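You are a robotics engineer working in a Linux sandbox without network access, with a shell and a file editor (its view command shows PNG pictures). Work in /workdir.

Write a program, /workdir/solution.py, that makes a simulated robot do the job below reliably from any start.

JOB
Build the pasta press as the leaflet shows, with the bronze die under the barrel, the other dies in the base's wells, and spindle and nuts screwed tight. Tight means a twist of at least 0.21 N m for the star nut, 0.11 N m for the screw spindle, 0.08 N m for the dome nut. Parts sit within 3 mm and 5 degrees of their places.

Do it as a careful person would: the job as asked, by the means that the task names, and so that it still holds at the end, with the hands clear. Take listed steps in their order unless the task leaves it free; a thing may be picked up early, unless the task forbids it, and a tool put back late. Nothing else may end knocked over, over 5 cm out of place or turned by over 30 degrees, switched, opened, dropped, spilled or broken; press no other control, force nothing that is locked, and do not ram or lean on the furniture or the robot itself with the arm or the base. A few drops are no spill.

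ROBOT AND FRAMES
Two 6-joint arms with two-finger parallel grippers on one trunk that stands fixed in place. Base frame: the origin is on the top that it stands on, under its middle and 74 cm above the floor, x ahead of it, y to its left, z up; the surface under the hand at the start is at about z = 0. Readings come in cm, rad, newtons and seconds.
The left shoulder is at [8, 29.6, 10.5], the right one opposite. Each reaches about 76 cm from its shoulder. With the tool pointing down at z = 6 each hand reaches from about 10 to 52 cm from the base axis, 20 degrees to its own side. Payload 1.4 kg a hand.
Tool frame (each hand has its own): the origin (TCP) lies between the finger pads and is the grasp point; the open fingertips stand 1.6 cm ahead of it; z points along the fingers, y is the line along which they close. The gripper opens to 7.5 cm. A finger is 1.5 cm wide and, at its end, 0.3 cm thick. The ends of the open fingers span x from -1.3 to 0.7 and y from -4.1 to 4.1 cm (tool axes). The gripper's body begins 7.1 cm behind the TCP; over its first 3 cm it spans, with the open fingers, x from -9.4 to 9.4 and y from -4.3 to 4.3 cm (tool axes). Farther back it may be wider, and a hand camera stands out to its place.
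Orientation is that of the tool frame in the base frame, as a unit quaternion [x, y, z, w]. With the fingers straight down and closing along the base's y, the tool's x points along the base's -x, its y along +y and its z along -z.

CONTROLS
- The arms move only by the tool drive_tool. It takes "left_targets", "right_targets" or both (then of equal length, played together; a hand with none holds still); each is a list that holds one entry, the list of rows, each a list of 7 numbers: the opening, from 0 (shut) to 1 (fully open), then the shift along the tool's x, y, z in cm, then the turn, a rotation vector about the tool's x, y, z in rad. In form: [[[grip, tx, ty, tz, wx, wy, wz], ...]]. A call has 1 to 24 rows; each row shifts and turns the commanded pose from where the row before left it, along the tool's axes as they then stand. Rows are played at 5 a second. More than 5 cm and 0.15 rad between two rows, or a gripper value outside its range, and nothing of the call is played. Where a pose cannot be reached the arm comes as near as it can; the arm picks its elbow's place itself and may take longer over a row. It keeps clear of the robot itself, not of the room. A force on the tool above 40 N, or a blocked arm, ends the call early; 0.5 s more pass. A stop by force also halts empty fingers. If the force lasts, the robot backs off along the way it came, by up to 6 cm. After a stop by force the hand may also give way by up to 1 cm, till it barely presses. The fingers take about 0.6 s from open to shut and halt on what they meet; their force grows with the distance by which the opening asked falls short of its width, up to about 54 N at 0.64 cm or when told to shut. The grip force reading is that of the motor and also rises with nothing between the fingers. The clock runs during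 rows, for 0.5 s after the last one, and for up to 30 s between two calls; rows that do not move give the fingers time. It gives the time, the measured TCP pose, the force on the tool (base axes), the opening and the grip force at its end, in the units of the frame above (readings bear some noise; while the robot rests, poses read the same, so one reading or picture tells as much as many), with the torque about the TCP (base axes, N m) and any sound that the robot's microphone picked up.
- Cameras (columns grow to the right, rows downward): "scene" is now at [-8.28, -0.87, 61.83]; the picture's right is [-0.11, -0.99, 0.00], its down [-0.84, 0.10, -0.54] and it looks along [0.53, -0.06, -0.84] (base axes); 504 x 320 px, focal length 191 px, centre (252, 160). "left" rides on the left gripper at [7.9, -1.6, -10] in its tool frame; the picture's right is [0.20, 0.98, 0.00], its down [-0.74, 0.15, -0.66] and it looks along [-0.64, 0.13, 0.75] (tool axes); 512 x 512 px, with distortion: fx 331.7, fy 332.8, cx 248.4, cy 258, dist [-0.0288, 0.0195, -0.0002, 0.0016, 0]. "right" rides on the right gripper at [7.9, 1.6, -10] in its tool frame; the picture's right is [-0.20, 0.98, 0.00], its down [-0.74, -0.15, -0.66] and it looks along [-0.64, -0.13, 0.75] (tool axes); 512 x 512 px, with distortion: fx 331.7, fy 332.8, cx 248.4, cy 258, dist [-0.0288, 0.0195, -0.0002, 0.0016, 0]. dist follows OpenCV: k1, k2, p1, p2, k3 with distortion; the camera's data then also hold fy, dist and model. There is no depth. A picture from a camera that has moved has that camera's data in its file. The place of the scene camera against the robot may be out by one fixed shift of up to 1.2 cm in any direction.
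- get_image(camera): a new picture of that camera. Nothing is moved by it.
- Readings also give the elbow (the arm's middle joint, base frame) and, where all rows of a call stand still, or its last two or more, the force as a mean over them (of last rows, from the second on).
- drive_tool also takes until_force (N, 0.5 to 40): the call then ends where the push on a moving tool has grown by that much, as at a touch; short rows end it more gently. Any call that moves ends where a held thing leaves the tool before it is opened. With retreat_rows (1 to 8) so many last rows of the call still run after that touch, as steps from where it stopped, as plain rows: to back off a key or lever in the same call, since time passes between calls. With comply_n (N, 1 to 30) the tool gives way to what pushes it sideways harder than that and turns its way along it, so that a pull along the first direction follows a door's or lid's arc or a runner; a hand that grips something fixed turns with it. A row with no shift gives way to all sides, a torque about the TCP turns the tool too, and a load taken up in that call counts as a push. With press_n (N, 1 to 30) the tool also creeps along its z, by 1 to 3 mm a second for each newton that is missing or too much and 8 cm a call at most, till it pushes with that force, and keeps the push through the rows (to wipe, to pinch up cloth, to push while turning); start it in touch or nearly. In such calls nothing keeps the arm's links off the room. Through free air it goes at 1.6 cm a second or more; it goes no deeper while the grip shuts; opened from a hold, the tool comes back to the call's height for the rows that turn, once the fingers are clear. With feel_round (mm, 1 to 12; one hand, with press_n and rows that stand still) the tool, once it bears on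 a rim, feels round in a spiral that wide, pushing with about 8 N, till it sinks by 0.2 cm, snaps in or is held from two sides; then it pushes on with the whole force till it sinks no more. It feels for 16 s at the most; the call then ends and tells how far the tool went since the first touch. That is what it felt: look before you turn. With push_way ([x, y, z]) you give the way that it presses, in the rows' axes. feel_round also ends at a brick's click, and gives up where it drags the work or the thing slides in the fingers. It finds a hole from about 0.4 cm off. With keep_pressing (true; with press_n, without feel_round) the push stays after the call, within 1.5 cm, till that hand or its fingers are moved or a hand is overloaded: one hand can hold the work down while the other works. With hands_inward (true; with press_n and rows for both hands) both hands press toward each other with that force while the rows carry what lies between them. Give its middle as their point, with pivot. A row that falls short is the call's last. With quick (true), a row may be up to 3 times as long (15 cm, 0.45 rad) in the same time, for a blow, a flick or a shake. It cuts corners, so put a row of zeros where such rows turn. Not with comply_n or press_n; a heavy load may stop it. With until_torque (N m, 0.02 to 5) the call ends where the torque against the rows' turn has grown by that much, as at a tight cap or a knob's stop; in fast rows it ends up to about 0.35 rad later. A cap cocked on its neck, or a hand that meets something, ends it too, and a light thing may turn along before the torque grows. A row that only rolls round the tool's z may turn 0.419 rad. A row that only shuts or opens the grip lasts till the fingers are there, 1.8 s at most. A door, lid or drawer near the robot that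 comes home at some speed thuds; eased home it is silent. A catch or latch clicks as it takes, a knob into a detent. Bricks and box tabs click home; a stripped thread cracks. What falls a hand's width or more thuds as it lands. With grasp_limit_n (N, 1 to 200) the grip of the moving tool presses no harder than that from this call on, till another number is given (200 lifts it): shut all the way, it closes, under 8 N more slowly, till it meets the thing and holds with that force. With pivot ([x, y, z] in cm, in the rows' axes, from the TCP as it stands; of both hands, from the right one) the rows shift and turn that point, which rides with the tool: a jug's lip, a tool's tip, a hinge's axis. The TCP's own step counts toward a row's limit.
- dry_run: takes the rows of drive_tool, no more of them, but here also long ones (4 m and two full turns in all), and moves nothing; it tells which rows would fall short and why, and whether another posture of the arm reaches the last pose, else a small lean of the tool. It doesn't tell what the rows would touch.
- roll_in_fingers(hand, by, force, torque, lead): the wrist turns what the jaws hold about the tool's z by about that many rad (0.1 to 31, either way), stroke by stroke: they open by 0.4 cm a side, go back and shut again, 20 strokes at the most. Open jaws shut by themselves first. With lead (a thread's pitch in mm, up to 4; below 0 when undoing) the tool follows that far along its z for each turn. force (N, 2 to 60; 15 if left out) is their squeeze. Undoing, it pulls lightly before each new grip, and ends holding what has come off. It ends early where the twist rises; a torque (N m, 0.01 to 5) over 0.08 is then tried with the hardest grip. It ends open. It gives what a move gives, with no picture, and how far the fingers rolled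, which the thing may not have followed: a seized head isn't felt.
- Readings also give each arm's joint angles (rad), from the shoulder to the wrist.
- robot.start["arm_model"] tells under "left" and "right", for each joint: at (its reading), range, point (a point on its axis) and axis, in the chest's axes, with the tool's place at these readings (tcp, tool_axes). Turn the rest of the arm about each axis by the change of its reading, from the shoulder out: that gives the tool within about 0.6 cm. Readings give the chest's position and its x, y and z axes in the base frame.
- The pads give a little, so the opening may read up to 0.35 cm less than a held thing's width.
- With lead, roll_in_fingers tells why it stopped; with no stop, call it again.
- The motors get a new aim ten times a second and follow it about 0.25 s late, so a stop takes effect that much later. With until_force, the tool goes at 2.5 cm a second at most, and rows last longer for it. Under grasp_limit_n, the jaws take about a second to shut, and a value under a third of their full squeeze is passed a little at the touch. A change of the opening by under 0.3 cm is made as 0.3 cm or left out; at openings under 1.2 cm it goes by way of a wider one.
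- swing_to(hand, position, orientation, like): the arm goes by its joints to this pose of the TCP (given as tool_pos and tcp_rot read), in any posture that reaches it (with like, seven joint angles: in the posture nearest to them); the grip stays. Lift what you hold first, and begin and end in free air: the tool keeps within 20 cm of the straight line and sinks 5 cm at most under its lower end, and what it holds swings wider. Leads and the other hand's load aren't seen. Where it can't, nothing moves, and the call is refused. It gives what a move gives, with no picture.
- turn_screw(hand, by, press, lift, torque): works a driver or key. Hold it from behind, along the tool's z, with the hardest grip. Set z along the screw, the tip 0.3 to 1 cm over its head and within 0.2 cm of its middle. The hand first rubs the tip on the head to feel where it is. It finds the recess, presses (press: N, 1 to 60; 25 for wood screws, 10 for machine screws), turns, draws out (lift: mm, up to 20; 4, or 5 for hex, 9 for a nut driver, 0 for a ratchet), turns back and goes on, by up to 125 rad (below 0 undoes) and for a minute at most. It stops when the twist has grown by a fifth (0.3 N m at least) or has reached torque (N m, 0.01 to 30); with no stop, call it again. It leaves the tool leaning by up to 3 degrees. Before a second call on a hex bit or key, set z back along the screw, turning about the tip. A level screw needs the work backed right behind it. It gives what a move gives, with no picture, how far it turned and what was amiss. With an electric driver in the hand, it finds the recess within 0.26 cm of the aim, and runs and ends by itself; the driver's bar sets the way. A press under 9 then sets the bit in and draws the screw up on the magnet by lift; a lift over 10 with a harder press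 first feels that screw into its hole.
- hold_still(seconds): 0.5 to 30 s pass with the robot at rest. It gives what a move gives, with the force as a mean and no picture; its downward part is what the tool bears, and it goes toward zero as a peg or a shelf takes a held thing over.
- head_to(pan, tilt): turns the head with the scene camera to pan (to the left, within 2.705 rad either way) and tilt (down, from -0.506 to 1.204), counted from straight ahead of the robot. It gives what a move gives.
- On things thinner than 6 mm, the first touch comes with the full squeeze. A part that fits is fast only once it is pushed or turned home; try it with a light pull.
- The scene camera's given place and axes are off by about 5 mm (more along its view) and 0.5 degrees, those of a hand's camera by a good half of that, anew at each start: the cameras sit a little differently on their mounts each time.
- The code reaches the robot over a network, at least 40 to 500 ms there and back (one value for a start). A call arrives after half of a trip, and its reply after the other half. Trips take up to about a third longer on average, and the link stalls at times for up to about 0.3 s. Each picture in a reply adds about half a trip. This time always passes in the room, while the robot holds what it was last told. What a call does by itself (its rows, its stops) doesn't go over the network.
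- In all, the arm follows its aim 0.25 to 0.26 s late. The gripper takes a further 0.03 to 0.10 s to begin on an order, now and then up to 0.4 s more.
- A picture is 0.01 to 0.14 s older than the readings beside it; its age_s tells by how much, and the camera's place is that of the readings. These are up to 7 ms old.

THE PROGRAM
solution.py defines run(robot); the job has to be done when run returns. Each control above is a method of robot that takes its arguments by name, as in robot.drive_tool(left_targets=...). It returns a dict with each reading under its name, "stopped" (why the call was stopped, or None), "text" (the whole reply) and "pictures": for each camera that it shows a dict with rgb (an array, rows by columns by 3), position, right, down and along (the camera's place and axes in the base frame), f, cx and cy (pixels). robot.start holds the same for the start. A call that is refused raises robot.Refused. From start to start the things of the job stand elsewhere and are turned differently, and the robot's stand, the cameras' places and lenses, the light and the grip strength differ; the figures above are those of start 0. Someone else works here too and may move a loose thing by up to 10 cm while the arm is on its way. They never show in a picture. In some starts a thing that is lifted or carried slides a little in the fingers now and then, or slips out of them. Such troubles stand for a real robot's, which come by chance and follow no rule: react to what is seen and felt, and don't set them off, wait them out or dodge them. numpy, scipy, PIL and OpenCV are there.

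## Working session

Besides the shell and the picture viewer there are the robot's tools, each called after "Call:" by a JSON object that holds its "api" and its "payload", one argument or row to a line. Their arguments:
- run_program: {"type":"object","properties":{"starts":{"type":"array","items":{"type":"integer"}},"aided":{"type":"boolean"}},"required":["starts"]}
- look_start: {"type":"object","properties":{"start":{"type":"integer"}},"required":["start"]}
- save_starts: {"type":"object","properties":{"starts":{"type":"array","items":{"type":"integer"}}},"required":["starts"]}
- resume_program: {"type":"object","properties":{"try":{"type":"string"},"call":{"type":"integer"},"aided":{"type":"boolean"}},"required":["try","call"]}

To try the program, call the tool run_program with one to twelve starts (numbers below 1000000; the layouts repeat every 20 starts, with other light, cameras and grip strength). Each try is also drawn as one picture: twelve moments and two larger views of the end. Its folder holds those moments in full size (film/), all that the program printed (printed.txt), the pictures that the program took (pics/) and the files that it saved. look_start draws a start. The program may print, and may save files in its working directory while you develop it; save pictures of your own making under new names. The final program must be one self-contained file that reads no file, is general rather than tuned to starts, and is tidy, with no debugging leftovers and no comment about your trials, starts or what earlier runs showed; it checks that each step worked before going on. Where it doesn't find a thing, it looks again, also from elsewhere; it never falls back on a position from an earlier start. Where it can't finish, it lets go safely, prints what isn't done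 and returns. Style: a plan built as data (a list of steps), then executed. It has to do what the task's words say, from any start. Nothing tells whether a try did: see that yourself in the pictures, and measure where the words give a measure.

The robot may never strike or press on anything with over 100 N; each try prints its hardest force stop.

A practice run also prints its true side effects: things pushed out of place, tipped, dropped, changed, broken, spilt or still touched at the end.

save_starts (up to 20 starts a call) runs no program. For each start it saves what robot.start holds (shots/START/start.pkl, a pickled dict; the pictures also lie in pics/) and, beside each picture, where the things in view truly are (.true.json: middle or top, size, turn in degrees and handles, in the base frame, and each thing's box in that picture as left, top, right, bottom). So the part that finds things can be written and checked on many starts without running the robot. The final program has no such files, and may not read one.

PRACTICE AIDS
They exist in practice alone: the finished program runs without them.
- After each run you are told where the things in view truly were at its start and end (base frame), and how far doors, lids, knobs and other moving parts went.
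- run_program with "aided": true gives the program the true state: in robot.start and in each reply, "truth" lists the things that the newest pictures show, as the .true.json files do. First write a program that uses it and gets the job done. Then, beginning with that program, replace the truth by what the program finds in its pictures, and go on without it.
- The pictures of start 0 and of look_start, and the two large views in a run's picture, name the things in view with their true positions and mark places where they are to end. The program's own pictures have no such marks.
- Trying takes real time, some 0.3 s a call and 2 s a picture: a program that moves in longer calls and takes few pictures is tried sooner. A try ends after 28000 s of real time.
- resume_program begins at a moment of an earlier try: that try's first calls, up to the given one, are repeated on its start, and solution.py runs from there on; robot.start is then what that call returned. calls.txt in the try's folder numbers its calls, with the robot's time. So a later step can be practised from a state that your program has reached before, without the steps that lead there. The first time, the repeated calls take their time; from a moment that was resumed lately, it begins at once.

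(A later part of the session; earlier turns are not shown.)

```bash
cd /workdir; sed -n 620,1150p solution.py
```

```text
    def best(self):
        def merit(fit):
            return fit.share * fit.count / (fit.count + 10) - 0.004 * fit.z @ fit.z if fit.count else -1
        fits = [self.refine(z, ((1.6, 1.2, 1.0, 0.8),)) for z in self.search()]
        fit = max(fits, key=merit, default=NO_FIT)
        return self.refine(fit.z, ((1.0, 0.8, 0.7), (0.7, 0.7, 0.7))) if fit.count else NO_FIT


CELL = 2.0  # the table is searched in squares of this size


def table_round(view, cells, reach):
    """Those cells that have bare table round them, and its tint there."""
    tints = view.tints(cells)
    ratio = tints / tints[np.argsort(tints[:, 2])[len(tints) // 2:]].mean(0)
    bare = (ratio.min(1) > 0.5) & (np.ptp(ratio, axis=1) < 0.15)
    weights = np.exp(-cdist(cells, cells, 'sqeuclidean') / reach ** 2)
    keep = weights @ bare > 0.25 * weights.sum(1)
    weights = weights[keep] * bare
    return cells[keep], weights @ tints / weights.sum(1)[:, None]


def sightings(view, kind, shape, cells, step):
    """Where colour and edges speak for a thing on these cells, the best first: each pose, and a cost for its colour."""
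    cells, table = table_round(view, cells, min(kind.radius, 10) + 3)
    offsets = np.arange((step - CELL) / 2, CELL / 2, step)
    spots = (cells @ [1, 1j, 0] + (offsets[:, None] + 1j * offsets).reshape(-1, 1)).ravel()
    if not len(spots):
        return
    table, away = np.tile(table, (len(offsets) ** 2, 1)), spots - view.eye @ [1, 1j, 0]
    eye = np.array([-np.median(np.abs(away)), 0, view.eye[2]])
    blur = min(view.maps, key=lambda blur: abs(blur - 0.8 * step * view.focal[0] / norm(eye)))

    def pixels(points, which):
        level = spots[which, None] + (away / np.abs(away))[which, None] * (points @ [1, 1j, 0])
        return view.project(np.dstack(np.broadcast_arrays(level.real, level.imag, points[:, 2])))

    found = []
    half_turn = 1.1 if kind.lines else np.pi / max(kind.fold, 1)  # the leaflet faces its reader
    for yaw in np.arange(-half_turn, half_turn, 1.2 * step / kind.radius) if kind.fold else [0.0]:
        turn = rz(yaw)
        tint = np.sqrt(np.median(view.read(view.light, pixels(kind.core @ turn.T, slice(None))), 1)) / table
        cost = 3 * np.maximum(norm(tint - TINTS[kind.colour]) - 0.1, 0) ** 2
        which = np.flatnonzero(cost < 0.3)
        points, tangents = outline(shape, eye @ turn, kind.radius / 20)
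        some = np.linspace(0, len(points) - 1, min(len(points), 90)).astype(int)
        at = pixels(points[some] @ turn.T, which)
        along = (pixels((points + 0.01 * tangents)[some] @ turn.T, which) - at) @ [1, 1j] + 1e-9
        agreement = -(view.read(view.maps[blur], at) @ [1, -1j] * (along / np.abs(along)) ** 2).real
        found.append(np.column_stack([np.minimum(agreement, 0.8).mean(1) - cost[which], cost[which],
                                      spots[which].real, spots[which].imag, yaw + np.angle(away[which]), tint[which]]))
    found = np.concatenate(found)
    while len(found):
        score, cost, x, y, yaw, *tint = found[np.argmax(found[:, 0])]
        yield upright(x, y, 0, yaw), cost
        found = found[(norm(found[:, 2:4] - [x, y]) > 2 + step) | (np.cos(kind.fold * (found[:, 4] - yaw)) < 0) & (kind.fold == 1)]


# ---------------------------------------------------------------- what the robot believes

class Belief:
    """The joint covariance of all errors. Each owner holds six of them and takes their corrections."""

    def __init__(self):
        self.covariance, self.owners = np.zeros((0, 0)), []

    def admit(self, owner):
        self.owners.append(owner)
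        self.covariance = np.pad(self.covariance, (0, 6))
        return slice(len(self.covariance) - 6, len(self.covariance))

    def save(self):
        return self.covariance.copy(), [dict(vars(owner)) for owner in self.owners]

    def restore(self, saved):
        self.covariance = saved[0].copy()
        for owner, state in zip(self.owners, saved[1]):
            vars(owner).update(state)

    def loosen(self, slot, spread, keep=1.0):
        """Scales a slot's errors by keep and adds new ones, given as six deviations or a 6 x 6 factor."""
        spread = np.diag(spread) if np.ndim(spread) == 1 else spread
        self.covariance[slot] *= keep
        self.covariance[:, slot] *= keep
        self.covariance[slot, slot] += spread @ spread.T

    def spread(self, jacobian, noise=0.0):
        """A 6 x k factor of the covariance of a move."""
        scale = np.array([1, 1, 1, 10, 10, 10])
        values, axes = np.linalg.eigh((jacobian @ self.covariance @ jacobian.T + noise) * scale * scale[:, None])
        real = values > 1e-8
        return axes[:, real] * np.sqrt(values[real]) / scale[:, None]

    def update(self, jacobian, spread, fit):
        gain = self.covariance @ jacobian.T @ np.linalg.pinv(spread).T
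        self.covariance -= gain @ (np.eye(len(fit.z)) - np.linalg.inv(fit.information)) @ gain.T
        self.covariance = (self.covariance + self.covariance.T) / 2
        for owner, error in zip(self.owners, (gain @ fit.z).reshape(-1, 6)):
            owner.correct(error)


class Frame:
    """An uncertain pose, relative to a parent (a frame or an arm) or to the table."""

    def __init__(self, belief, parent, relative, spread):
        self.belief, self.slot = belief, belief.admit(self)
        self.put(parent, relative, spread)

    def put(self, parent, relative, spread):
        self.parent, self.relative = parent, relative
        self.belief.loosen(self.slot, spread, keep=0.0)

    def loosen(self, spread):
        self.belief.loosen(self.slot, spread)

    @property
    def pose(self):
        return self.relative if self.parent is None else self.parent.pose @ self.relative

    def jacobian(self, point):
        """How a point that rides with this frame moves with all errors."""
        J = np.zeros((6, len(self.belief.covariance))) if self.parent is None else self.parent.jacobian(point)
        J[:, self.slot] += lever(self.pose, point)
        return J

    def correct(self, error):
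        self.relative = self.relative @ pose(Rotation.from_rotvec(error[3:]).as_matrix(), error[:3])


class Offsets:
    """Uncertain errors of an arm's six joint readings."""

    def __init__(self, belief, spread):
        self.values, self.slot = np.zeros(6), belief.admit(self)
        belief.loosen(self.slot, spread)

    def correct(self, error):
        self.values = self.values + error


class Thing(Frame):
    def __init__(self, belief, name):
        self.name, self.lost, self.mounted = name, True, False
        self.home = None    # the parent that it was taken from, and its pose there
        self.thread = None  # how far it still has to be screwed down, once its thread has taken
        super().__init__(belief, None, np.eye(4), np.zeros(6))

    @property
    def kind(self):
        return KINDS[self.name]

    @property
    def middle(self):
        return apply(self.pose, [0, 0, self.kind.height / 2])

    @property
    def root(self):
        """The thing at the bottom of the pile that this one is in."""
        return self.parent.root if isinstance(self.parent, Thing) else self


def standing(kind, place, turn=0.1, height=0.02):
    """The spread of a thing that stands upright."""
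    return np.diag([place, place, height, 0, 0, turn if kind.fold else 0])


# ---------------------------------------------------------------- an arm

SIDES = {'left': -1, 'right': 1}
JOINT_LOW = np.array([-2.583, -1.536, 0.4, -1.536, 0.035, -2.059])
JOINT_HIGH = np.array([3.019, 2.059, 3.054, 1.536, 3.107, 2.059])
UPPER_ARM, FOREARM, WRIST, HAND = 26.4, np.array([24.5, 0, 6]), 7.4, np.array([4.4, 0, 16.63])
FULL_WIDTH = 7.5
LENS = np.array([7.88, 1.63, -10.0])  # the place of the right hand's camera; the left hand mirrors it

LAG = np.array([6.8, 7.7, 5.0, 10.2, 11.0, 10.9]) * 1e-3    # by which friction holds a joint behind its command
LOAD_LAG = np.array([0, 0.57, 0.36, 0.87, 1.8, 0]) * 1e-3   # the same, for each cm of the hand's lever on the joint
DROOP = np.array([0, 0.12, 0.15, -0.15, 0.7, 0]) * 1e-3     # by which a joint yields, for each cm of that lever
BACKLASH = np.array([2.8, 0.8, 0.3, 0.2, 1.5, 0.8]) * 1e-3  # by which a link trails its motor
TRAIL = np.array([0, 0, 0, 1, 1, 1]) * 0.42                 # by how many rows the wrist is later than the arm
SAG = np.array([0, 5, 6, 2, 0, 0]) * 1e-3
OFFSET_SPREAD = np.array([12, 10, 10, 25, 30, 25]) * 1e-3
DRIFT_SPREAD = np.full(6, 4e-3)                       # the part of the offsets that changes with posture


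def cut_block(near, far):
    return np.array([[[[x, y, z] for x in (front, back)] for y in (0, thick)] for z, front, back, thick in (near, far)])


# Cuts through a finger: z along the tool, x of its front and back, and its thickness.
FINGER_CUTS = ((1.55, 0.68, -0.7, 0.3), (-1.5, 0.85, -2.8, 0.65), (-4.4, 0.87, -4.9, 1.9),
               (-5.8, 0.9, -9.0, 2.6), (-7.1, 0.9, -9.4, 2.6))
FINGER_BLOCKS = [cut_block(a, b) for a, b in zip(FINGER_CUTS, FINGER_CUTS[1:])]
RAIL_BLOCK = cut_block((-5.9, 0.9, -9.2, 8.6), (-9.3, 0.5, -9.2, 8.6)) - [0, 4.3, 0]
FINGER_PLANES = [np.unique(ConvexHull(b.reshape(-1, 3)).equations.round(6), axis=0) for b in FINGER_BLOCKS]
RAIL_PLANES = np.unique(ConvexHull(RAIL_BLOCK.reshape(-1, 3)).equations.round(6), axis=0)
FINGER_POINTS = np.concatenate([lattice(b, step) for b, step in zip(FINGER_BLOCKS, (0.8, 1.2, 1.5, 1.5))])
HULL_POINTS = np.vstack([lattice(cut_block(FINGER_CUTS[0], FINGER_CUTS[3]), 1.2), lattice(FINGER_BLOCKS[3], 1.5)])
RAIL_POINTS = lattice(RAIL_BLOCK, 1.3)
# The right hand's motor, camera stalk and camera, as balls (x, y, z, radius); the left hand mirrors it.
HAND_BALLS = np.array([[-4.4, 0, z, 3.0] for z in (-10, -12, -14, -16.5)] + [[-8.5, 0, -11, 1.8]]
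                      + [[x, 0.12 * (x + 4.4), -11.5, 0.9] for x in np.arange(-1, 8, 1.2)] + [[8.7, 1.7, -10.9, 1.8]])
# Balls that hold the open fingers and their rail, to keep the two hands apart.
COARSE_BALLS = np.array([[x, y, -6.5, 3.6] for x in (-1.8, -6.5) for y in (-3.4, 3.4)]
                        + [[x, s * 4.2, z, r] for s in BOTH for x, z, r in ((-1.5, -2.5, 2.4), (-0.3, 0.3, 1.5))])
# Balls along the links: weights of the shoulder, elbow, wrist, heel and the heel's axis, then the radius.
LINK_BALLS = np.array([[1 - t, t, 0, 0, 0, 4.0] for t in np.linspace(0, 1, 8)]
                      + [[0, 1 - t, t, 0, 0, 4.2] for t in np.linspace(0, 1, 9)]
                      + [[0, 0, 0.5, 0.5, 0, 3.6], [0, 0, 0, 1, 0, 3.6], [0, 0, 0, 1, 5, 3.4], [0, 0, 0, 1, 7, 3.4]])
ALLOWANCE = 0.04  # for the arm's errors, per cm from the grasp point
# The edges of the open fingers that the hand's own camera sees, for the near and the far finger.
FINGER_EDGES = {1: ((0.28, 0.67, 2.1), (-0.76, -2.58, -4.16)), -1: ((0.29, 0.6, 2.03), (-0.56, -2.86, -5.21))}


def chain(side, q):
    """The tool's pose, and a point on and the direction of each joint's axis."""
    turn = rz(side * q[0])
    foot = np.array([6, -30 * side, 10.5])
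    shoulder = foot + 2 * turn[:, 0]
    elbow = shoulder + UPPER_ARM * (turn @ ry(q[1]))[:, 2]
    wrist = elbow + turn @ ry(q[1] + q[2] - np.pi / 2) @ FOREARM
    link = turn @ ry(q[1] + q[2] + q[3] - np.pi)
    heel = wrist - WRIST * link[:, 2]
    R = link @ rx(-side * (q[4] - np.pi / 2)) @ rz(-side * q[5]) @ DOWN
    axes = np.array([[0, 0, side], turn[:, 1], turn[:, 1], turn[:, 1], -side * link[:, 0], side * R[:, 2]])
    return pose(R, heel + R @ HAND), np.array([foot, shoulder, elbow, wrist, heel, heel]), axes


def joints_for(side, T):
    """The joint angles that give a tool pose, or None if it lies too far away."""
    x, y, z = T[:3, 3] - T[:3, :3] @ HAND - [6, -30 * side, 10.5]
    turn = np.arctan2(y, x)
    M = rz(-turn) @ T[:3, :3] @ DOWN
    pitch = np.arctan2(M[0, 2], M[2, 2])
    r, z = np.hypot(x, y) - 2 + WRIST * np.sin(pitch), z + WRIST * np.cos(pitch)
    forearm = norm(FOREARM)
    cosine = (r * r + z * z - UPPER_ARM ** 2 - forearm ** 2) / (2 * UPPER_ARM * forearm)
    if abs(cosine) > 1:
        return None
    bend = np.arccos(cosine)
    shoulder = np.arctan2(r, z) - np.arctan2(forearm * np.sin(bend), UPPER_ARM + forearm * cosine)
    elbow = bend + np.arctan2(FOREARM[2], FOREARM[0])
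    return np.array([side * turn, shoulder, elbow, pitch + np.pi - shoulder - elbow,
                     side * np.arcsin(np.clip(M[1, 2], -1, 1)) + np.pi / 2, -side * np.arctan2(M[1, 0], M[1, 1])])


def friction(side, q):
    """How far each joint stays behind a moving command, and how far weight pulls it off."""
    T, points, axes = chain(side, q)
    levers = (np.cross(apply(T, [-4.4, 0, -11]) - points, [0, 0, -1]) * axes).sum(1)
    levers[1] = (levers[1] + UPPER_ARM * np.sin(q[1])) / 2
    return LAG + LOAD_LAG * np.abs(levers), DROOP * levers


def outreach(q):
    """How far the hand's heel is from coming over the first joint, where a pose no longer tells the posture."""
    return (UPPER_ARM * np.sin(q[1]) + ry(q[1] + q[2] - np.pi / 2)[0] @ FOREARM + WRIST * np.sin(q[1] + q[2] + q[3])) - 1.5


def leeway(q):
    """How far the joints are from their limits."""
    return -1.0 if q is None else min((q - JOINT_LOW).min(), (JOINT_HIGH - q).min(), outreach(q) / 15)


def sweep(change):
    """About how far a change of the joints moves the arm's fastest point."""
    return norm(change * [55, 55, 45, 32, 26, 14])


def carry(T, balls):
    return np.column_stack([apply(T, balls[:, :3]), balls[:, 3]])


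def between(a, b):
    """The least distance between two sets of balls."""
    return (cdist(a[:, :3], b[:, :3]) - a[:, 3:] - b[:, 3]).min()


def jaws(finger, width):
    """The points of a finger, for both fingers at an opening, and those of their rail."""
    return [(finger + [0, width / 2, 0]) * [1, s, 1] for s in BOTH] + [RAIL_POINTS]


def guard_room(side, q, width, other_q, heading=0.0):
    """How far a hand's command is from where the robot stops it, at the mast or at the root of the nearer arm."""
    x, y, _ = chain(side, q)[0][:3, 3]
    whole, camera = slice(None), slice(-1, None)
    guards = [(np.eye(4), solid, whole) for solid in MAST if np.hypot(x, y) < 23]
    if np.hypot(x - 6, abs(y) - 30) < 30:
        near, root = (side, q) if side * y < 0 else (-side, other_q)
        foot = shift(6, -30 * near)
        shoulder = foot @ upright(yaw=near * root[0])
        guards += zip((foot, shoulder, shoulder @ pose(ry(root[1]), (2, 0, 10.5))), GUARDS, [whole] * 3)
        guards.append((foot, SOLE, camera))
    if not guards:
        return 4.0
    lag, droop = friction(side, q)
    balls = np.vstack([np.insert(np.vstack(jaws(HULL_POINTS, width)), 3, 0, 1), HAND_BALLS * [1, side, 1, 1]])
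    balls = carry(chain(side, q + heading * lag - droop)[0], balls)
    return min((distance(solid, apply(inv(frame), balls[part, :3])) - balls[part, 3]).min() - 0.4
               for frame, solid, part in guards)


class Body(namedtuple('Body', 'links coarse fine')):
    def gaps(self, obstacles):
        """The room from the table and from each obstacle, up to 4 cm."""
        links = obstacles.gaps(self.links[4:]).min(1)
        hand = obstacles.gaps(self.coarse).min(1)
        close = hand < 3
        hand[close] = obstacles.gaps(self.fine, close).min(1)
        table = min((balls[:, 2] - balls[:, 3]).min() for balls in (self.links[4:], self.fine))
        return np.append(table, np.minimum(links, hand)).clip(max=4)

    def apart(self, other):
        return between(np.vstack(self[:2]), np.vstack(other[:2]))

    @property
    def elbow_room(self):
        """The room between the hand and its own upper arm."""
        return between(self.links[:7], np.vstack([self.links[len(LINK_BALLS):], self.coarse])) + 1


def behind(planes, points, eye, grow):
    """Which points a convex block hides from an eye."""
    depth = -(points @ planes[:, :3].T + planes[:, 3] - grow)
    rate = (eye - points) @ planes[:, :3].T + 1e-12
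    enter = np.where(rate < 0, depth / rate, 0).max(1)
    return np.maximum(enter, 0) < np.where(rate > 0, depth / rate, 1).min(1)


class Arm:
    """An arm: its state as read, its true pose as believed, and its moves."""

    def __init__(self, robot, belief, name):
        self.robot, self.belief, self.name, self.side = robot, belief, name, SIDES[name]
        self.foot = shift(6, -30 * self.side, 10.5)
        self.mount = Frame(belief, None, self.foot @ pose(ry(-0.01), (0, 0, -0.25)), [0.5, 0.3, 0.25, 0.006, 0.008, 0.003])
        self.offsets, self.drift = Offsets(belief, OFFSET_SPREAD), Offsets(belief, DRIFT_SPREAD)
        self.command = self.reading = self.read_pose(robot.start)
        self.q = joints_for(self.side, self.command)
        self.goal = self.q.copy()
        self.heading = np.zeros(6)  # -1 to 1: the way that each joint moved last
        self.trim = np.zeros(6)     # added to the commands
        self.adrift, self.partner = False, None
        self.width, self.grip, self.load = robot.start[name + '_grip_width'], 1.0, None
        self.force = self.torque = np.zeros(3)
        self.rest = joints_for(self.side, aim((22, -42 * self.side, 26), -30 * self.side, 40))
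        self.calibrations, self.pairs, self.lens = 0, [], None
        self.note_camera(robot.start['pictures'][name])
        self.camera = Frame(belief, self, self.lens, [0.3, 0.3, 0.3, 0.005, 0.005, 0.005])

    # The model.

    def read_pose(self, reply):
        return pose(Rotation.from_quat(reply[self.name + '_tcp_rot']).as_matrix(), reply[self.name + '_tool_pos'])

    def note_pose(self, T):
        q = joints_for(self.side, T)
        keep = np.exp(-norm(q - self.q) / 0.8)
        self.drift.values = keep * self.drift.values
        self.belief.loosen(self.drift.slot, DRIFT_SPREAD * np.sqrt(1 - keep ** 2), keep)
        self.q = q

    def note(self, reply):
        self.reading = self.read_pose(reply)
        self.note_pose(self.reading)
        self.width = reply[self.name + '_grip_width']
        self.force, self.torque = reply[self.name + '_force'], reply[self.name + '_wrist_torque']

    def note_camera(self, picture):
        """Takes the tool's pose from a picture of this hand, less what all pictures differ from the readings by."""
        self.pairs.append((self.reading, camera_pose(picture)))
        turn = Rotation.from_matrix([(inv(tool) @ camera)[:3, :3] for tool, camera in self.pairs]).mean()
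        self.lens = pose(turn.as_matrix(), LENS * [1, self.side, 1])
        bias = np.median([(tool @ self.lens - camera)[:3, 3] for tool, camera in self.pairs], 0)
        self.note_pose(shift(*bias) @ camera_pose(picture) @ inv(self.lens))

    @property
    def error(self):
        return self.offsets.values + self.drift.values + SAG - BACKLASH * self.heading

    def chain(self, q):
        T, points, axes = chain(self.side, q + self.error)
        move = self.mount.relative @ inv(self.foot)
        return move @ T, apply(move, points), axes @ move[:3, :3].T

    @property
    def pose(self):
        return self.chain(self.q)[0]

    def jacobian(self, point):
        _, points, axes = self.chain(self.q)
        J = self.mount.jacobian(point)
        J[:, self.offsets.slot] = J[:, self.drift.slot] = np.hstack([np.cross(axes, point - points), axes]).T
        return J

    def solve(self, T):
        """The joint readings at which the tool truly has this pose, or None."""
        q = joints_for(self.side, self.foot @ inv(self.mount.relative) @ T)
        q = None if q is None else q - self.error
        return q if leeway(q) > 0.02 else None

    def reach(self, T):
        q = self.solve(T)
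        if q is None:
            raise Trouble(f'the {self.name} arm cannot reach that far')
        return q

    def finger_edges(self):
        lines = []
        for near, (thickness, back) in FINGER_EDGES.items():
            def at(x, y, z):
                return x, (y + self.width / 2) * near * self.side, z
            outer = [at(x, y, z) for x, y, z in zip((0.65, 0.85, 0.85), thickness, (1.46, -1.48, -4.9))]
            inner = [at(0.65, 0, 1.46)] + [at(x, 0, z) for x, z in zip(back, (1.46, -1.48, -4.9))]
            path = outer[::-1] + inner
            lines += [Solid('line', *p, *q) for p, q in zip(path, path[1:])]
        return lines

    def link_balls(self, q):
        """The tool's pose, and balls for the upper arm, the forearm, the wrist and the hand's motor and camera."""
        T, points, axes = self.chain(q)
        links = LINK_BALLS[:, :5] @ np.vstack([points[1:5], -self.side * axes[4]])
        return T, np.vstack([np.column_stack([links, LINK_BALLS[:, 5]]), carry(T, HAND_BALLS * [1, self.side, 1, 1])])

    def body(self, q, width, loaded=True):
        """Balls round the arm and its load, and fine ones for the fingers and the load alone."""
        T, links = self.link_balls(q)
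        coarse, fine = [COARSE_BALLS], jaws(FINGER_POINTS, width)
        if self.load and loaded:
            fine.append(apply(self.load.relative, self.load.kind.skin))
            coarse.append(np.insert(fine[-1][::3], 3, 1.0, 1))
        fine = np.vstack(fine)
        links[:, 3] += np.minimum(ALLOWANCE * norm(links[:, :3] - T[:3, 3]), 1.0)
        return Body(links, carry(T, np.vstack(coarse)), carry(T, np.column_stack([fine, ALLOWANCE * norm(fine)])))

    def hides(self, points, eye, q=None, width=None, grow=0.08):
        """Which points the arm hides from an eye."""
        T, balls = self.link_balls(self.q if q is None else q)
        local, seen_from = apply(inv(T), points), apply(inv(T), eye)
        hidden = behind(RAIL_PLANES, local, seen_from, 2 * grow)
        half = [0, (self.width if width is None else width) / 2, 0]
        for s in BOTH:
            for planes in FINGER_PLANES:
                hidden |= behind(planes, local * [1, s, 1] - half, seen_from * [1, s, 1] - half, grow)
        if norm(seen_from - self.lens[:3, 3]) < 3:
            balls = balls[:len(LINK_BALLS) - 7]
        way, to_balls = points - eye, balls[:, :3] - eye
        part = np.clip(way @ to_balls.T / (way ** 2).sum(1)[:, None], 0, 1)
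        return hidden | (norm(part[..., None] * way[:, None] - to_balls) < balls[:, 3]).any(1)

    # The moves.

    def lead(self, q):
        """The command that brings the joints to these readings."""
        lag, droop = friction(self.side, q)
        return q + self.heading * lag - droop + self.trim

    def row(self, T):
        """The row that takes the command to a pose, rounded as the robot plays it."""
        step = twist(inv(self.command) @ T)
        step = np.append(step[:3].round(2), step[3:].round(4))
        self.command = self.command @ pose(Rotation.from_rotvec(step[3:]).as_matrix(), step[:3])
        return [float(self.grip)] + step.tolist()

    def follow(self, path, grips=None, **options):
        """Moves through joint readings, about one a row, each command leading by what friction and haste hold back."""
        rows, at = [], joints_for(self.side, self.command)
        speeds = np.gradient([self.goal, *path], axis=0)[1:] * options.get('quick', False)
        speeds[-1] = 0
        for q, speed, self.grip in zip(path, speeds, grips or [self.grip] * len(path)):
            self.heading = np.clip(self.heading + (q - self.goal) / 0.001, -1, 1)
            self.goal = q
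            lead = np.clip(self.lead(q) + TRAIL * speed, JOINT_LOW + 0.002, JOINT_HIGH - 0.002)
            step = twist(inv(self.command) @ chain(self.side, lead)[0])
            count = max(norm(step[:3]) / 4.6, norm(step[3:]) / (0.43 if options.get('quick') else 0.14))
            rows += [self.row(chain(self.side, part)[0]) for part in np.linspace(at, lead, int(count) + 2)[1:]]
            at = lead
        for first in range(0, len(rows), 24):
            reply = self.robot.drive_tool(**{self.name + '_targets': [rows[first:first + 24]]}, **options)
            self.note(reply)
            if reply['stopped'] or any('out of reach' in key for key in reply):
                self.halt(reply)
                self.partner.halt(reply)
                raise Halted(f"the {self.name} arm {reply['stopped'] or 'fell short'}")

    def halt(self, reply):
        """Notes that a stop of either arm has set the command to about where the tool is."""
        self.note(reply)
        self.command, self.goal = self.reading, self.q.copy()
        self.heading, self.trim, self.adrift = np.zeros(6), np.zeros(6), True

    @property
    def astray(self):
        """Whether the joints are farther from their command than friction explains."""
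        lag, droop = friction(self.side, self.q)
        return np.any(np.abs(self.lead(self.goal) + droop - self.q) > 1.3 * lag + 0.008)

    def confirm(self):
        """Makes sure that nothing has held the hand back from its goal."""
        if norm((self.pose - self.chain(self.goal)[0])[:3, 3]) > 0.9:
            self.adrift = True
            raise Trouble(f'something is in the way of the {self.name} hand')

    def realign(self):
        """Sets the command anew, which a stop has left known only roughly."""
        T = chain(self.side, self.lead(self.goal))[0]
        position, orientation = T[:3, 3].round(2), Rotation.from_matrix(T[:3, :3]).as_quat().round(4)
        with suppress(self.robot.Refused):  # it is tried again before the next way
            self.note(self.robot.swing_to(hand=self.name, position=position.tolist(), orientation=orientation.tolist(),
                                          like=np.insert(self.goal, 2, 0).tolist()))
            self.command, self.adrift = pose(Rotation.from_quat(orientation).as_matrix(), position), False

    def set_width(self, width):
        self.follow([self.goal] * 2, [width / FULL_WIDTH] * 2)

    def paced(self, waypoints, pace=lambda q: 2.0):
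        """Readings along straight lines in joint space, at most pace(q) apart, easing into ends and corners."""
        corners = [self.goal]
        for q in waypoints:
            corners += list(np.linspace(corners[-1], q, int(sweep(q - corners[-1]) / 1.5) + 2)[1:])
        corners = np.array(corners)[np.append(True, sweep(np.diff(corners, axis=0)) > 1e-6)]
        if len(corners) < 3:
            return corners[-1:]
        steps = sweep(np.diff(corners, axis=0))
        bends = sweep(np.diff(np.diff(corners, axis=0) / steps[:, None], axis=0))
        speeds = [0.4] + [min(pace(q), 1.5 / (bend + 0.1)) for q, bend in zip(corners[1:], bends)] + [0.4]
        marks = np.append(0, np.cumsum(steps))
        speeds = np.sqrt((np.square(speeds) + 2.0 * np.abs(marks[:, None] - marks)).min(1))
        times = np.append(0, np.cumsum(2 * steps / (speeds[1:] + speeds[:-1])))
        rows = np.linspace(0, times[-1], int(times[-1]) + 2)[1:]
```

```bash
cd /workdir; sed -n 1150,1730p solution.py
```

```text
        rows = np.linspace(0, times[-1], int(times[-1]) + 2)[1:]
        return np.column_stack([np.interp(rows, times, joint) for joint in corners.T])

    def line(self, step, *poses):
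        """Joint readings, step cm apart, along straight lines from the goal through some poses of the tool."""
        path = []
        for start, end in zip((self.chain(self.goal)[0], *poses), poses):
            move = twist(inv(start) @ end)
            count = int(max(norm(move[:3]), 20 * norm(move[3:])) / step) + 1
            path += [self.reach(start @ pose(Rotation.from_rotvec(move[3:] * t).as_matrix(), move[:3] * t))
                     for t in np.linspace(0, 1, count + 1)[1:]]
        return path + path[-1:]

    def slide(self, T, step=1.0):
        """Moves the tool along a straight line."""
        self.follow(self.line(step, T))

    def lift(self, height, step):
        self.slide(shift(z=height) @ self.chain(self.goal)[0], step)

    def approach(self, T, tolerance):
        """Comes to a pose with every joint moving as it must to go on downward.

        Friction then holds each joint back alike each time, so that what is missed can be trimmed away.
        """
        q, onward = self.reach(T), self.reach(shift(z=-0.5) @ T)
        heading = np.where(onward >= q, 1.0, -1.0)
        back = (onward - q) * 0.6 + 0.9 * heading * friction(self.side, q)[0]
        q = q + BACKLASH * (heading - self.heading)
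        for gain in (0.75, 0.5, 0.4):
            self.follow([q - back * share for share in (1, 1, 1, 0.7, 0.45, 0.25, 0.1, 0, 0)])
            self.trim = self.trim + gain * (q - self.q)
            miss = self.pose[:3, 3] - T[:3, 3]
            if norm(miss / tolerance) < 1:
                break

    def wiggle(self, radius):
        """Circles round the goal, out to a radius and back."""
        T = self.chain(self.goal)[0]
        sizes = radius * np.sin(np.linspace(0.3, np.pi, 22))
        self.follow([self.reach(shift(*size * way) @ T) for size, way in zip(sizes, np.tile(ring(7), (4, 1)))])

    def rise(self):
        """Lifts the hand straight out of whatever stands round it, leaning it as the height demands."""
        T, _, axes = chain(self.side, self.goal)
        self.follow(self.paced([joints_for(self.side, nudge(T, np.append([0, 0, lift], -lean * axes[1]), T[:3, 3]))
                                for lift, lean in ((3, 0.09), (9, 0.45), (12, 0.62))]))


# ---------------------------------------------------------------- the table as the robot knows it

# Shares of a thing's edges that show in a picture.
GONE = 0.3         # below this it has left its place
SEEN = 0.42        # above this it is at its place
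ASKEW = 0.55       # below this a big thing is not quite where it is believed to be
FOUND = 0.58       # above this it counts as found where a hand searches for it
FOUND_AFAR = 0.67  # the same for the head
MOVED = 0.65       # above this it may be believed to have moved a little
CLEAR = 0.75       # above this no better fit is sought

ROOMY = 1.6   # the room that an arm keeps on its way
ORIGIN = np.zeros(3)
RAY = np.array([0, -0.26, 0.966])  # in a hand camera's axes: the middle of what the fingers leave free
PAD = shift(z=0.9)                 # the middle of what the fingers hold, in the tool's frame
SLIDE = np.array([0.4, 0.03, 0.4, 0.01, 0.1, 0.01])  # how far a part may slide in the fingers, about the pad
GRID = np.array([[(x, y, 0.0) for y in np.arange(-72, 73, CELL)] for x in np.arange(-2, 80, CELL)])
CELLS = GRID.reshape(-1, 3)
AHEAD = ring(24)[np.arange(-4, 5)]  # the ways in which the fence closes the table off
BULKY = ('base', 'rack', 'leaflet')  # no hand searches while one of these is unknown

Trial = namedtuple('Trial', 'jacobian spread fit')


class World:
    """The arms and the things: looking at them, and finding ways between them."""

    def __init__(self, robot):
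        self.robot, self.belief = robot, Belief()
        self.arms = [Arm(robot, self.belief, name) for name in SIDES]
        self.arms[1].partner, self.arms[0].partner = self.arms
        self.head, self.gaze = Frame(self.belief, None, np.eye(4), np.zeros(6)), None
        self.bounds, self.mirages = np.zeros(len(AHEAD)), []
        self.random = np.random.default_rng(0)
        self.inventory = [Thing(self.belief, name) for name in ON_TABLE]
        for name, *place in RACK:
            thing = Thing(self.belief, name)
            thing.put(self.the('rack'), shift(*place), standing(thing.kind, 0.05))
            thing.lost = False
            self.inventory.append(thing)

    def the(self, name):
        return next(thing for thing in self.inventory if thing.name == name)

    @property
    def things(self):
        """The things whose places are known."""
        return [thing for thing in self.inventory if not (thing.lost or thing.root.lost)]

    @property
    def loose(self):
        """Those of them that stand on the table, save the leaflet."""
        return [thing for thing in self.things if thing.parent is None and thing.name != 'leaflet']

    @property
    def missing(self):
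        return [thing for thing in self.inventory if thing.lost]

    def near(self, point, radius):
        return [thing for thing in self.things if norm(thing.middle[:2] - point[:2]) < radius + thing.kind.radius]

    # Looking.

    def look(self, arm):
        """A view from a hand. Its open fingers tell where the camera sits on it."""
        picture = self.robot.get_image(camera=arm.name)['pictures'][arm.name]
        arm.note_camera(picture)
        view = View(picture, arm.camera)
        if arm.width > FULL_WIDTH - 0.1 and arm.calibrations < 6:
            noise = np.diag([0.05, 0.05, 0.05, 0.004, 0.004, 0.004]) ** 2
            trial = self.trial(view, arm, arm.finger_edges(), arm.pose[:3, 3], noise,
                               lambda points: np.zeros(len(points), bool))
            arm.calibrations += self.believe(view, trial)
        return view

    def look_down(self, gaze):
        """A view from the head at a pan and a tilt."""
        if gaze != self.gaze:
            self.robot.head_to(pan=gaze[0], tilt=gaze[1])
        picture = self.robot.get_image(camera='scene')['pictures']['scene']
        if gaze != self.gaze:
            self.head.put(None, camera_pose(picture), [0.6, 0.6, 0.8, 0.008, 0.008, 0.008])
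        self.gaze = gaze
        return View(picture, self.head)

    def trial(self, view, frame, shape, pivot, noise, hidden):
        """The best fit of a shape to a view that the belief allows."""
        view.pose = view.camera.pose
        jacobian = frame.jacobian(pivot) - view.camera.jacobian(pivot)
        spread = self.belief.spread(jacobian, noise)
        fit = Match(view, shape, frame.pose, spread, pivot, hidden).best()
        return Trial(jacobian, spread, fit._replace(share=0.0) if fit.count and fit.z @ fit.z > 40 else fit)

    def believe(self, view, trial):
        """Corrects the belief by a fit, if enough of the shape showed."""
        if trial.fit.count < 20 or trial.fit.share <= SEEN:
            return False
        self.belief.update(*trial)
        view.pose = view.camera.pose
        return True

    def slack(self, thing):
        """How a thing may have moved unnoticed: in the fingers, on the table or on another thing."""
        if thing.parent in self.arms:
            return lever(inv(thing.relative) @ PAD, ORIGIN) @ np.diag(SLIDE)
        if thing.parent is None:
            return standing(thing.kind, 0.6, 0.08, 0)
        if thing.thread is not None:
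            return standing(thing.kind, 0.01, 0.3, 0.3)
        return np.diag([0.25, 0.25, 0.4, 0.05, 0.05, 0.05])

    def pile(self, thing):
        """A thing and all that it bears, and their shape in its frame."""
        members = [thing] + [load for load in self.inventory if load.root is thing and load is not thing and not load.lost]
        shape = []
        for member in members:
            for s in member.kind.lines or member.kind.shape:
                x, y, z = apply(inv(thing.pose) @ member.pose, [s.x, s.y, 0])
                shape.append(s if member is thing else s._replace(x=x, y=y, z0=s.z0 + z, z1=s.z1 + z))
        return members, shape

    def observe(self, views, thing):
        """Fits a thing, with all that it bears, to some views, one by one. Returns the fits."""
        (members, shape), fits = self.pile(thing), []
        for view in views:
            ray = thing.middle - view.eye
            noise = np.diag([0.02, 0.02, 0.02, 0.004, 0.004, 0.004]) ** 2
            noise[:3, :3] += np.outer(ray, ray) * 0.006 ** 2
            trial = self.trial(view, thing, shape, thing.middle, noise, self.cover(view.eye, members))
            self.believe(view, trial)
            fits.append(trial.fit)
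        return fits

    def examine(self, views, thing, suspect=False):
        """Observes a thing; tells the best share of its edges that showed, or None if it is out of sight.

        A suspect, or a big thing that fits badly, has moved by its slack if that fits clearly better.
        """
        before = self.belief.save()
        fits = self.observe(views, thing)
        share, count = pooled(fits)
        askew = thing.parent is None and any(fit.count > 80 and fit.share < ASKEW for fit in fits)
        if askew or suspect and count >= 20 and share < CLEAR:
            best, needed = self.belief.save(), max(share + 0.1, MOVED)
            for order in permutations(views):
                self.belief.restore(before)
                thing.loosen(self.slack(thing))
                for arm in self.arms:
                    self.belief.loosen(arm.drift.slot, askew * DRIFT_SPREAD)
                wide = self.observe(order, thing)
                if pooled(wide)[0] > needed and pooled(wide)[1] > max(0.7 * count, 30):
                    best, needed, fits = self.belief.save(), pooled(wide)[0], wide
            self.belief.restore(best)
            for view in views:
                view.pose = view.camera.pose
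        least = 12 if views[0].camera is self.head else 20
        return max((fit.share for fit in fits if fit.count >= least), default=None)

    def study(self, views, things, suspect=None):
        """Examines things, the biggest first and the suspect last; tells the shares by thing."""
        things = sorted(things, key=lambda thing: (thing is suspect, thing.name == 'leaflet', -thing.kind.radius))
        return {thing: self.examine(views, thing, thing is suspect) for thing in things}

    # Finding.

    def free_cells(self):
        return self.obstacles(fixed=STAND).gaps(np.insert(CELLS + [0, 0, 0.5], 3, 0, 1)).min(0) > 0.3

    def vacant(self, place):
        """Whether no known thing stands at a place, or has its bore there."""
        return (self.obstacles(fixed=MAST).gaps(np.array([[*place, 0.5, 1.2]])).min() > 0
                and all(norm(thing.pose[:2, 3] - place) > 2.5 for thing in self.things))

    def open_cells(self, view):
        """Which cells of the table a view shows, with no known thing on them."""
        shown = self.free_cells() & view.covers(view.project(CELLS))
        shown[shown] = ~self.cover(view.eye, [])(CELLS[shown] + [0, 0, 0.7])
        return shown

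    def seen_cells(self, view):
        """Those of them on which a small thing would show as a whole."""
        known = (self.open_cells(view) | ~self.free_cells()).reshape(GRID.shape[:2])
        return cv2.erode(known.astype(np.uint8), None).ravel() > 0

    def forget(self, thing):
        """Gives a thing up for lost. From afar, it is not believed to be at the same place again."""
        thing.lost = True
        if thing.name not in BULKY:
            self.mirages.append((thing.name, thing.pose[:2, 3]))

    def review(self, view):
        """Checks all things against a view, and searches it for the missing ones."""
        afar = view.camera is self.head
        for thing, share in self.study([view], self.things).items():
            checked = thing.parent is None and thing.name != 'leaflet' and (afar or thing.name not in BULKY)
            if checked and share is not None and share < (SEEN if afar else GONE):
                self.forget(thing)
        for thing in self.missing:
            if thing.parent and not afar and (self.examine([view], thing, suspect=True) or 0) > FOUND:
                thing.lost = False
        for size in sorted({thing.kind.size for thing in self.missing}, reverse=True):
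            self.find(view, [thing for thing in self.missing if thing.kind.size == size], FOUND_AFAR if afar else FOUND)
        self.enclose()

    def find(self, view, things, least):
        """Searches the open table for things that might be taken for each other."""
        cells = CELLS[self.open_cells(view)]
        kinds = {thing.name: thing for thing in things if len(cells) > 8}
        options = [option for thing in kinds.values() for option in self.options(view, thing, cells)]
        for merit, name, T in sorted(options, key=lambda option: -option[0]):
            thing = next((thing for thing in things if thing.name == name and thing.lost), None)
            mirage = view.camera is self.head and any(seen == name and norm(T[:2, 3] - place) < 1.5
                                                      for seen, place in self.mirages)
            if thing and merit > least and not mirage and self.vacant(T[:2, 3]):
                thing.put(None, T, standing(thing.kind, 1.0))
                thing.lost = False
                self.observe([view], thing)

    def options(self, view, thing, cells):
        """Merit, name and pose for some places where a view may show a thing, with all that it bears."""
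        kind, shape, hidden = thing.kind, self.pile(thing)[1], self.cover(view.eye, [])
        step = CELL / (4 if kind.radius < 6 else 2 if kind.radius < 20 else 1)
        spread = np.eye(6)[:, [0, 1, 5]] * [step, step, step / kind.radius * (kind.fold > 0)]
        for T, cost in islice(sightings(view, kind, shape, cells, step), 5):
            fit = Match(view, shape, T, spread, T[:3, 3], hidden).best()
            if fit.count >= 12:
                T = nudge(T, spread @ fit.z, T[:3, 3])
                core = apply(T, kind.core)
                unseen = hidden(core) | ~view.covers(view.project(core)) & (thing.name != 'leaflet')
                yield fit.share - cost - 0.5 * unseen.mean(), thing.name, T

    def enclose(self):
        """Widens the fence ahead of the robot, which keeps the arms near the things and so off the room's walls."""
        for arm in self.arms:
            self.bounds = np.maximum(self.bounds, (arm.body(arm.rest, FULL_WIDTH).links[:, :3] @ AHEAD.T).max(0) + 8)
        for thing in self.loose:
            self.bounds = np.maximum(self.bounds, (apply(thing.pose, thing.kind.skin) @ AHEAD.T).max(0) + 12)

    def doubt(self, thing, other):
        """The standard deviations of a thing's pose against another's."""
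        jacobian = thing.jacobian(thing.pose[:3, 3]) - other.jacobian(thing.pose[:3, 3])
< truncated lines 291-295 >
...hings if thing not in spared]

        def hidden(points):
            result = np.any([hides(s, points, eye) for s in STAND], 0)
            for arm in self.arms if arms is None else arms:
                result |= arm.hides(points, eye)
            ways = points - eye
            for to_local, kind, middle in blocks:
                part = np.clip(ways @ (middle - eye) / (ways ** 2).sum(1), 0, 1)
                close = norm(eye + part[:, None] * ways - middle) < np.hypot(kind.radius, kind.height / 2)
                if close.any():
                    local, seen_from = apply(to_local, points[close]), apply(to_local, eye)
                    result[close] |= np.any([hides(s, local, seen_from) for s in kind.shape if s.form != 'mark'], 0)
            return result
        return hidden

    # Keeping clear.

    def obstacles(self, spared=(), fixed=STAND + FEET):
        """The robot's fixed parts, the fence, and all things that are neither held nor spared."""
        placed = [(thing.pose, thing.kind.shape) for thing in self.things
                  if thing not in spared and thing.parent not in self.arms] + [(np.eye(4), fixed)]
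        placed += [(upright(yaw=np.arctan2(y, x)), [box(20, 200, 0, 200, x=bound + 20)])
                   for (x, y, _), bound in zip(AHEAD, self.bounds) if bound]
        return Obstacles([(T, s) for T, shape in placed for s in shape if s.form != 'mark'])

    def apart(self, arm, q, other_q):
        """The room between the two arms."""
        return arm.body(q, FULL_WIDTH).apart(arm.partner.body(other_q, FULL_WIDTH))

    def room_for(self, arm, width):
        """A measure of the room that an arm has, by its joint readings, with its fingers this wide."""
        obstacles, other_q = self.obstacles(), arm.partner.q
        other = arm.partner.body(other_q, FULL_WIDTH)

        def room(q):
            body = arm.body(q, width)
            return min(body.gaps(obstacles).min(), body.apart(other), body.elbow_room, outreach(q),
                       guard_room(arm.side, q, width, other_q))
        return room

    def back_off(self, arm):
        """Takes a hand out of close quarters."""
        arm.trim = np.zeros(6)
        arm.follow(arm.paced(self.exit(arm, arm.goal, self.room_for(arm, arm.width)), lambda q: 1.2))
        if arm.adrift:
            arm.realign()

    def travel(self, arm, goal, width=None):
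        """Moves an arm to joint readings by a free way, the slower the less room there is.

        Once the hand is out in the open, its fingers go to width.
        """
        if arm.adrift:
            self.back_off(arm)
        tight, room = self.room_for(arm, arm.width), self.room_for(arm, width or arm.width)
        way_out, way_in = self.exit(arm, arm.goal, tight), self.exit(arm, goal, room)
        if room(way_out[-1]) < ROOMY - 0.3:
            way_out += self.exit(arm, way_out[-1], room)
        waypoints = self.route(arm, way_out[-1], way_in[-1], room)
        arm.trim = np.zeros(6)
        path = arm.paced(way_out[1:] + waypoints + way_in[-2::-1], lambda q: np.clip(0.6 + 1.5 * tight(q), 0.8, 5.5))
        out = np.argmin(sweep(path - way_out[-1]))
        arm.follow(path, [arm.grip] * out + [width / FULL_WIDTH if width else arm.grip] * (len(path) - out))
        if arm.astray:
            arm.realign()

    def exit(self, arm, q, room):
        """The best straight way from joint readings, upward or backward, to where there is room."""
        T, first, best = arm.chain(q)[0], room(q), (-np.inf, [q])
        for up, back, lean in ((1, 0, 0), (0, 1, 0), (0.6, 0.6, 0), (1, 0, 0.03), (-0.3, 1.1, 0), (0.3, 0.8, -0.03)):
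            way, gaps = [q], [first]
            while gaps[-1] < ROOMY and len(way) < 16 and gaps[-1] > min(first, 0.6) - 0.25:
                size = len(way)
                step = arm.solve(shift(z=up * size) @ T @ pose(ry(lean * size), (0, 0, -back * size)))
                if step is None:
                    break
                way.append(step)
                gaps.append(room(step))
            merit = 3 * min(gaps) + min(gaps[-1], ROOMY) - 0.06 * len(way)
            best = max(best, (merit, way), key=lambda option: option[0])
        return best[1]

    def route(self, arm, start, goal, room):
        """The waypoints after start, from a roadmap whose edges are checked as they are needed."""
        margin = min(ROOMY - 0.3, room(start) - 0.15, room(goal) - 0.15)

        def free(a, b):
            length, done = sweep(b - a), 0.0
            while done < length:
                spare = room(a + (b - a) * done / length) - margin
                if spare < 0:
                    return False
                done += max(spare, 1.0)
            return True

        if margin > -0.3 and free(start, goal):
            return [goal]
        nodes, checked = [start, goal], {}
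        for _ in range(5 if margin > -0.3 else 0):
            nodes += [q for q in self.samples(arm, start, goal) if q is not None and room(q) > margin + 0.5]
            lengths = sweep(np.array(nodes)[:, None] - nodes) + 6
            for (i, j), is_free in checked.items():
                lengths[i, j] = lengths[j, i] = lengths[i, j] * is_free
            for _ in range(60):
                before, path = dijkstra(lengths, indices=1, return_predecessors=True)[1], [0]
                while before[path[-1]] >= 0:
                    path.append(before[path[-1]])
                if path[-1] != 1:
                    break
                for i, j in zip(path, path[1:]):
                    if (i, j) not in checked:
                        checked[i, j] = free(nodes[i], nodes[j])
                    if not checked[i, j]:
                        lengths[i, j] = lengths[j, i] = 0
                        break
                else:
                    return [nodes[i] for i in path[1:]]
        raise Blocked(f'no free way for the {arm.name} arm')

    def samples(self, arm, start, goal):
        """Joint readings above and behind both ends of a way, and round about between them."""
        for q in (start, goal):
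            T = arm.chain(q)[0]
            for size in (4, 8, 13, 20):
                up, back = self.random.uniform(0, size, 2)
                yield arm.solve(shift(z=up) @ T @ pose(ry(self.random.uniform(0, 0.035 * size)), (0, 0, -back)))
                near = q + self.random.normal([0, -1, 0, -1, 0, 0], 1) * 0.015 * size
                yield near if leeway(near) > 0.05 else None
        for _ in range(14):
            q = self.random.dirichlet([1, 1, 0.6]) @ np.array([start, goal, arm.rest])
            q += self.random.normal([0, -0.2, 0, -0.15, 0, 0], 0.22)
            yield q if leeway(q) > 0.05 else None

    # Choosing where to look from.

    def viewpoints(self, arm, point, ranges):
        """Joint readings and camera places that put a point in the free part of a hand's picture."""
        lens, (x, y, _) = arm.camera.relative, point - arm.foot[:3, 3]
        for azimuth, tilt, roll, range_ in self.random.uniform([-120, -15, -1.25, ranges[0]], [120, 70, 1.25, ranges[1]],
                                                               (2500, 4)):
            R = aim(ORIGIN, np.degrees(np.arctan2(y, x)) + azimuth, tilt)[:3, :3] @ rz(roll ** 3)
            eye = point - range_ * R @ lens[:3, :3] @ RAY
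            q = arm.solve(pose(R, eye - R @ lens[:3, 3]))
            if leeway(q) > 0.08 and eye[2] > point[2]:
                yield q, eye

    def vantage(self, arm, points, ranges, merit, spared=(), busy=(), blocked=None):
        """The joint readings from which a hand sees points best, by merit(eye).

        It keeps clear of the other arm at all readings in busy; blocked(eye) tells what that arm will hide.
        """
        options = [(merit(eye) * np.exp(-sweep(q - arm.goal) / 600), q, eye)
                   for q, eye in self.viewpoints(arm, points.mean(0), ranges)]
        obstacles, best, best_q, other_q = self.obstacles(), 0.0, None, arm.partner.q
        others = [arm.partner.body(q, FULL_WIDTH) for q in busy]
        for worth, q, eye in sorted(options, key=lambda option: -option[0]):
            if worth <= best:
                break
            body = arm.body(q, FULL_WIDTH)
            if min(body.elbow_room, guard_room(arm.side, q, FULL_WIDTH, other_q), *body.gaps(obstacles),
                   *(body.apart(other) for other in others)) > 2:
                hidden = self.cover(eye, spared, [])(points) | arm.hides(points, eye, q)
                worth *= 1 - (hidden | (blocked(eye) if blocked else False)).mean()
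                if worth > best:
                    best, best_q = worth, q
        if best_q is None:
            raise Blocked(f'no place for the {arm.name} hand to look from')
        return best_q


# ---------------------------------------------------------------- choosing grasps

# hold is the tool's pose in the thing's frame; turn is the thing's turn at the place where it goes,
# and swing is how far it can be screwed in from there.
Grasp = namedtuple('Grasp', 'cost arm tilt width hold turn swing')
# spot is the pose on the table by way of which the thing has to go, if any.
Plan = namedtuple('Plan', 'cost thing grasp spot')
# A stroke turns a thing clockwise, by size, from the turn start.
Stroke = namedtuple('Stroke', 'arm hold opening start size')
TURNING = (1.7, 1.3, 0.9)  # the room beside a thing for each finger, as the hand swings back round it
RUN_UP, OVERRUN = 0.06, 0.04  # by which a hand may swing past the start and the end of a stroke
AWKWARD = 3.5  # the cost of a grasp above which a way round is sought
TURNS = np.radians(np.arange(0, 360, 10))
TABLE_TILTS = (30, 40, 47, 20, 10, 0, -10)  # for a thing that only moves about the table


def hold_for(kind, tilt, grip):
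    height = kind.tips + 0.65 * np.cos(np.radians(tilt)) + 0.68 * np.sin(np.radians(tilt))
    return aim((grip.x, grip.y, height), grip.azimuth, tilt) @ inv(PAD)


def end_turns(kind):
    """The turns with which a kind of thing may be put at a place."""
    return (0, np.pi) if kind.fold == 2 else TURNS


def lift_for(thing):
    """How far above its grasp a hand first comes to a thing."""
    return 2.0 if thing.root.name == 'base' else max(5.0, thing.kind.height - thing.kind.tips + 1.5)


def opening(grip, room):
    return min(FULL_WIDTH, grip.width + 2 * room)


class Planner:
    """Finds the arm and the grasp by which a thing gets from where it is to a place."""

    def __init__(self, world):
        self.world = world
        self.chosen, self.failed = [], []  # each grasp as its thing, arm and tilt
        self.shyness = 0.0                 # of the arms' roots; it grows with each failure

    def blame(self):
        """Makes the grasp that was chosen last, and its arm, less welcome for that thing."""
        self.failed += self.chosen

    def strain(self, arm, tool, heights, width, obstacles, limit=np.inf):
        """How awkward a tool pose is at these heights above it; infinite if it cannot be had."""
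        readings = [arm.solve(shift(z=height) @ tool) for height in heights]
        least = min(leeway(q) for q in readings)
        if least < 0.06:
            return np.inf
        cost = np.exp(-least / 0.1) + 0.25 * (readings[0][4] - np.pi / 2) ** 2 + 0.05 * readings[0][5] ** 2
        crowding = 0.0
        for q in readings:
            if cost + crowding >= limit:
                return np.inf
            body = arm.body(q, width, loaded=False)
            gaps = body.gaps(obstacles)
            if gaps.min() < 0.03 or body.elbow_room < 0.5:
                return np.inf
            guard = guard_room(arm.side, q, width, arm.partner.rest, np.sign(readings[0] - readings[-1]))
            if guard < -0.3:
                return np.inf
            crowding = max(crowding, 1.2 * np.exp(-gaps[1:] / 0.45).sum() + 3 * np.exp((self.shyness - guard) / 0.45))
        return cost + crowding

    def best_turn(self, arm, place, hold, turns, heights, width, obstacles):
        """The least strain of a hold over some turns of a place about its own axis, and that turn."""
        best = (np.inf, 0.0)
        for turn in turns:
            tool = place @ upright(yaw=turn) @ hold
            best = min(best, (self.strain(arm, tool, heights, width, obstacles, best[0]), turn))
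        return best

    def swing(self, arm, place, hold, heights, width, obstacles):
        """The widest range of turns through which a hold can screw a thing: its start and its size."""
        turns = np.radians(np.arange(0, 360, 6))
        free = [self.strain(arm, place @ upright(yaw=turn) @ hold, heights, width, obstacles, 2.4) < 2.4
                for turn in turns]
        runs = [(np.roll(free, -k - 1)[::-1].tolist() + [False]).index(False) for k in range(len(turns))]
        return turns[np.argmax(runs)] - RUN_UP, (max(runs) - 1) * turns[1] - RUN_UP - OVERRUN

    def stroke(self, thing, place, heights, at_hand):
        """The best way to screw a thing that stands on its thread, if need be with the arm that is not at hand."""
        kind, obstacles, strokes = thing.kind, self.world.obstacles([thing]), []
        for arm in self.world.arms:
            for tilt in (40, 50, 60, 30, 70):
                hold = hold_for(kind, tilt, kind.grips[0])
                for width in (opening(kind.grips[0], room) for room in TURNING):
                    strokes.append(Stroke(arm, hold, width, *self.swing(arm, place, hold, heights, width, obstacles)))
        best = max(strokes, key=lambda stroke: min(stroke.size, 2.1) + 0.25 * (stroke.arm is at_hand) + 0.12 * stroke.opening)
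        if best.size < 0.3:
            raise Trouble(f'no hand can turn the {thing.name}')
        return best

    def direct(self, thing, source, place, heights, screwed=False):
        """The best grasp that takes a thing at source and lowers it to place from these heights, or None."""
        kind, obstacles = thing.kind, self.world.obstacles([thing])
        turns = TURNS[::len(TURNS) // kind.fold] if kind.fold else TURNS
        best, size = Grasp(np.inf, *[None] * 6), 0.0
        tilts, grips = (TABLE_TILTS, kind.grips + kind.spare) if place[2, 3] < 0.5 else (kind.tilts, kind.grips)
        off_table = shift(z=max(0.15 - kind.tips - source[2, 3], 0))
        for rank, tilt in enumerate(tilts):
            for arm in self.world.arms:
                for grip in grips:
                    hold = off_table @ hold_for(kind, tilt, grip)
                    cost = 0.12 * rank + 0.1 * abs(grip.y) * (grip in kind.spare)
                    cost += sum(0.3 + 0.3 * (failed[2] == tilt) for failed in self.failed if failed[:2] == (thing, arm))
                    if cost < best.cost:
                        strain, taken = self.best_turn(arm, source, hold, turns, (0, lift_for(thing)),
                                                       opening(grip, 0.8), obstacles)
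                        cost += strain
                    if cost >= best.cost:
                        continue
```

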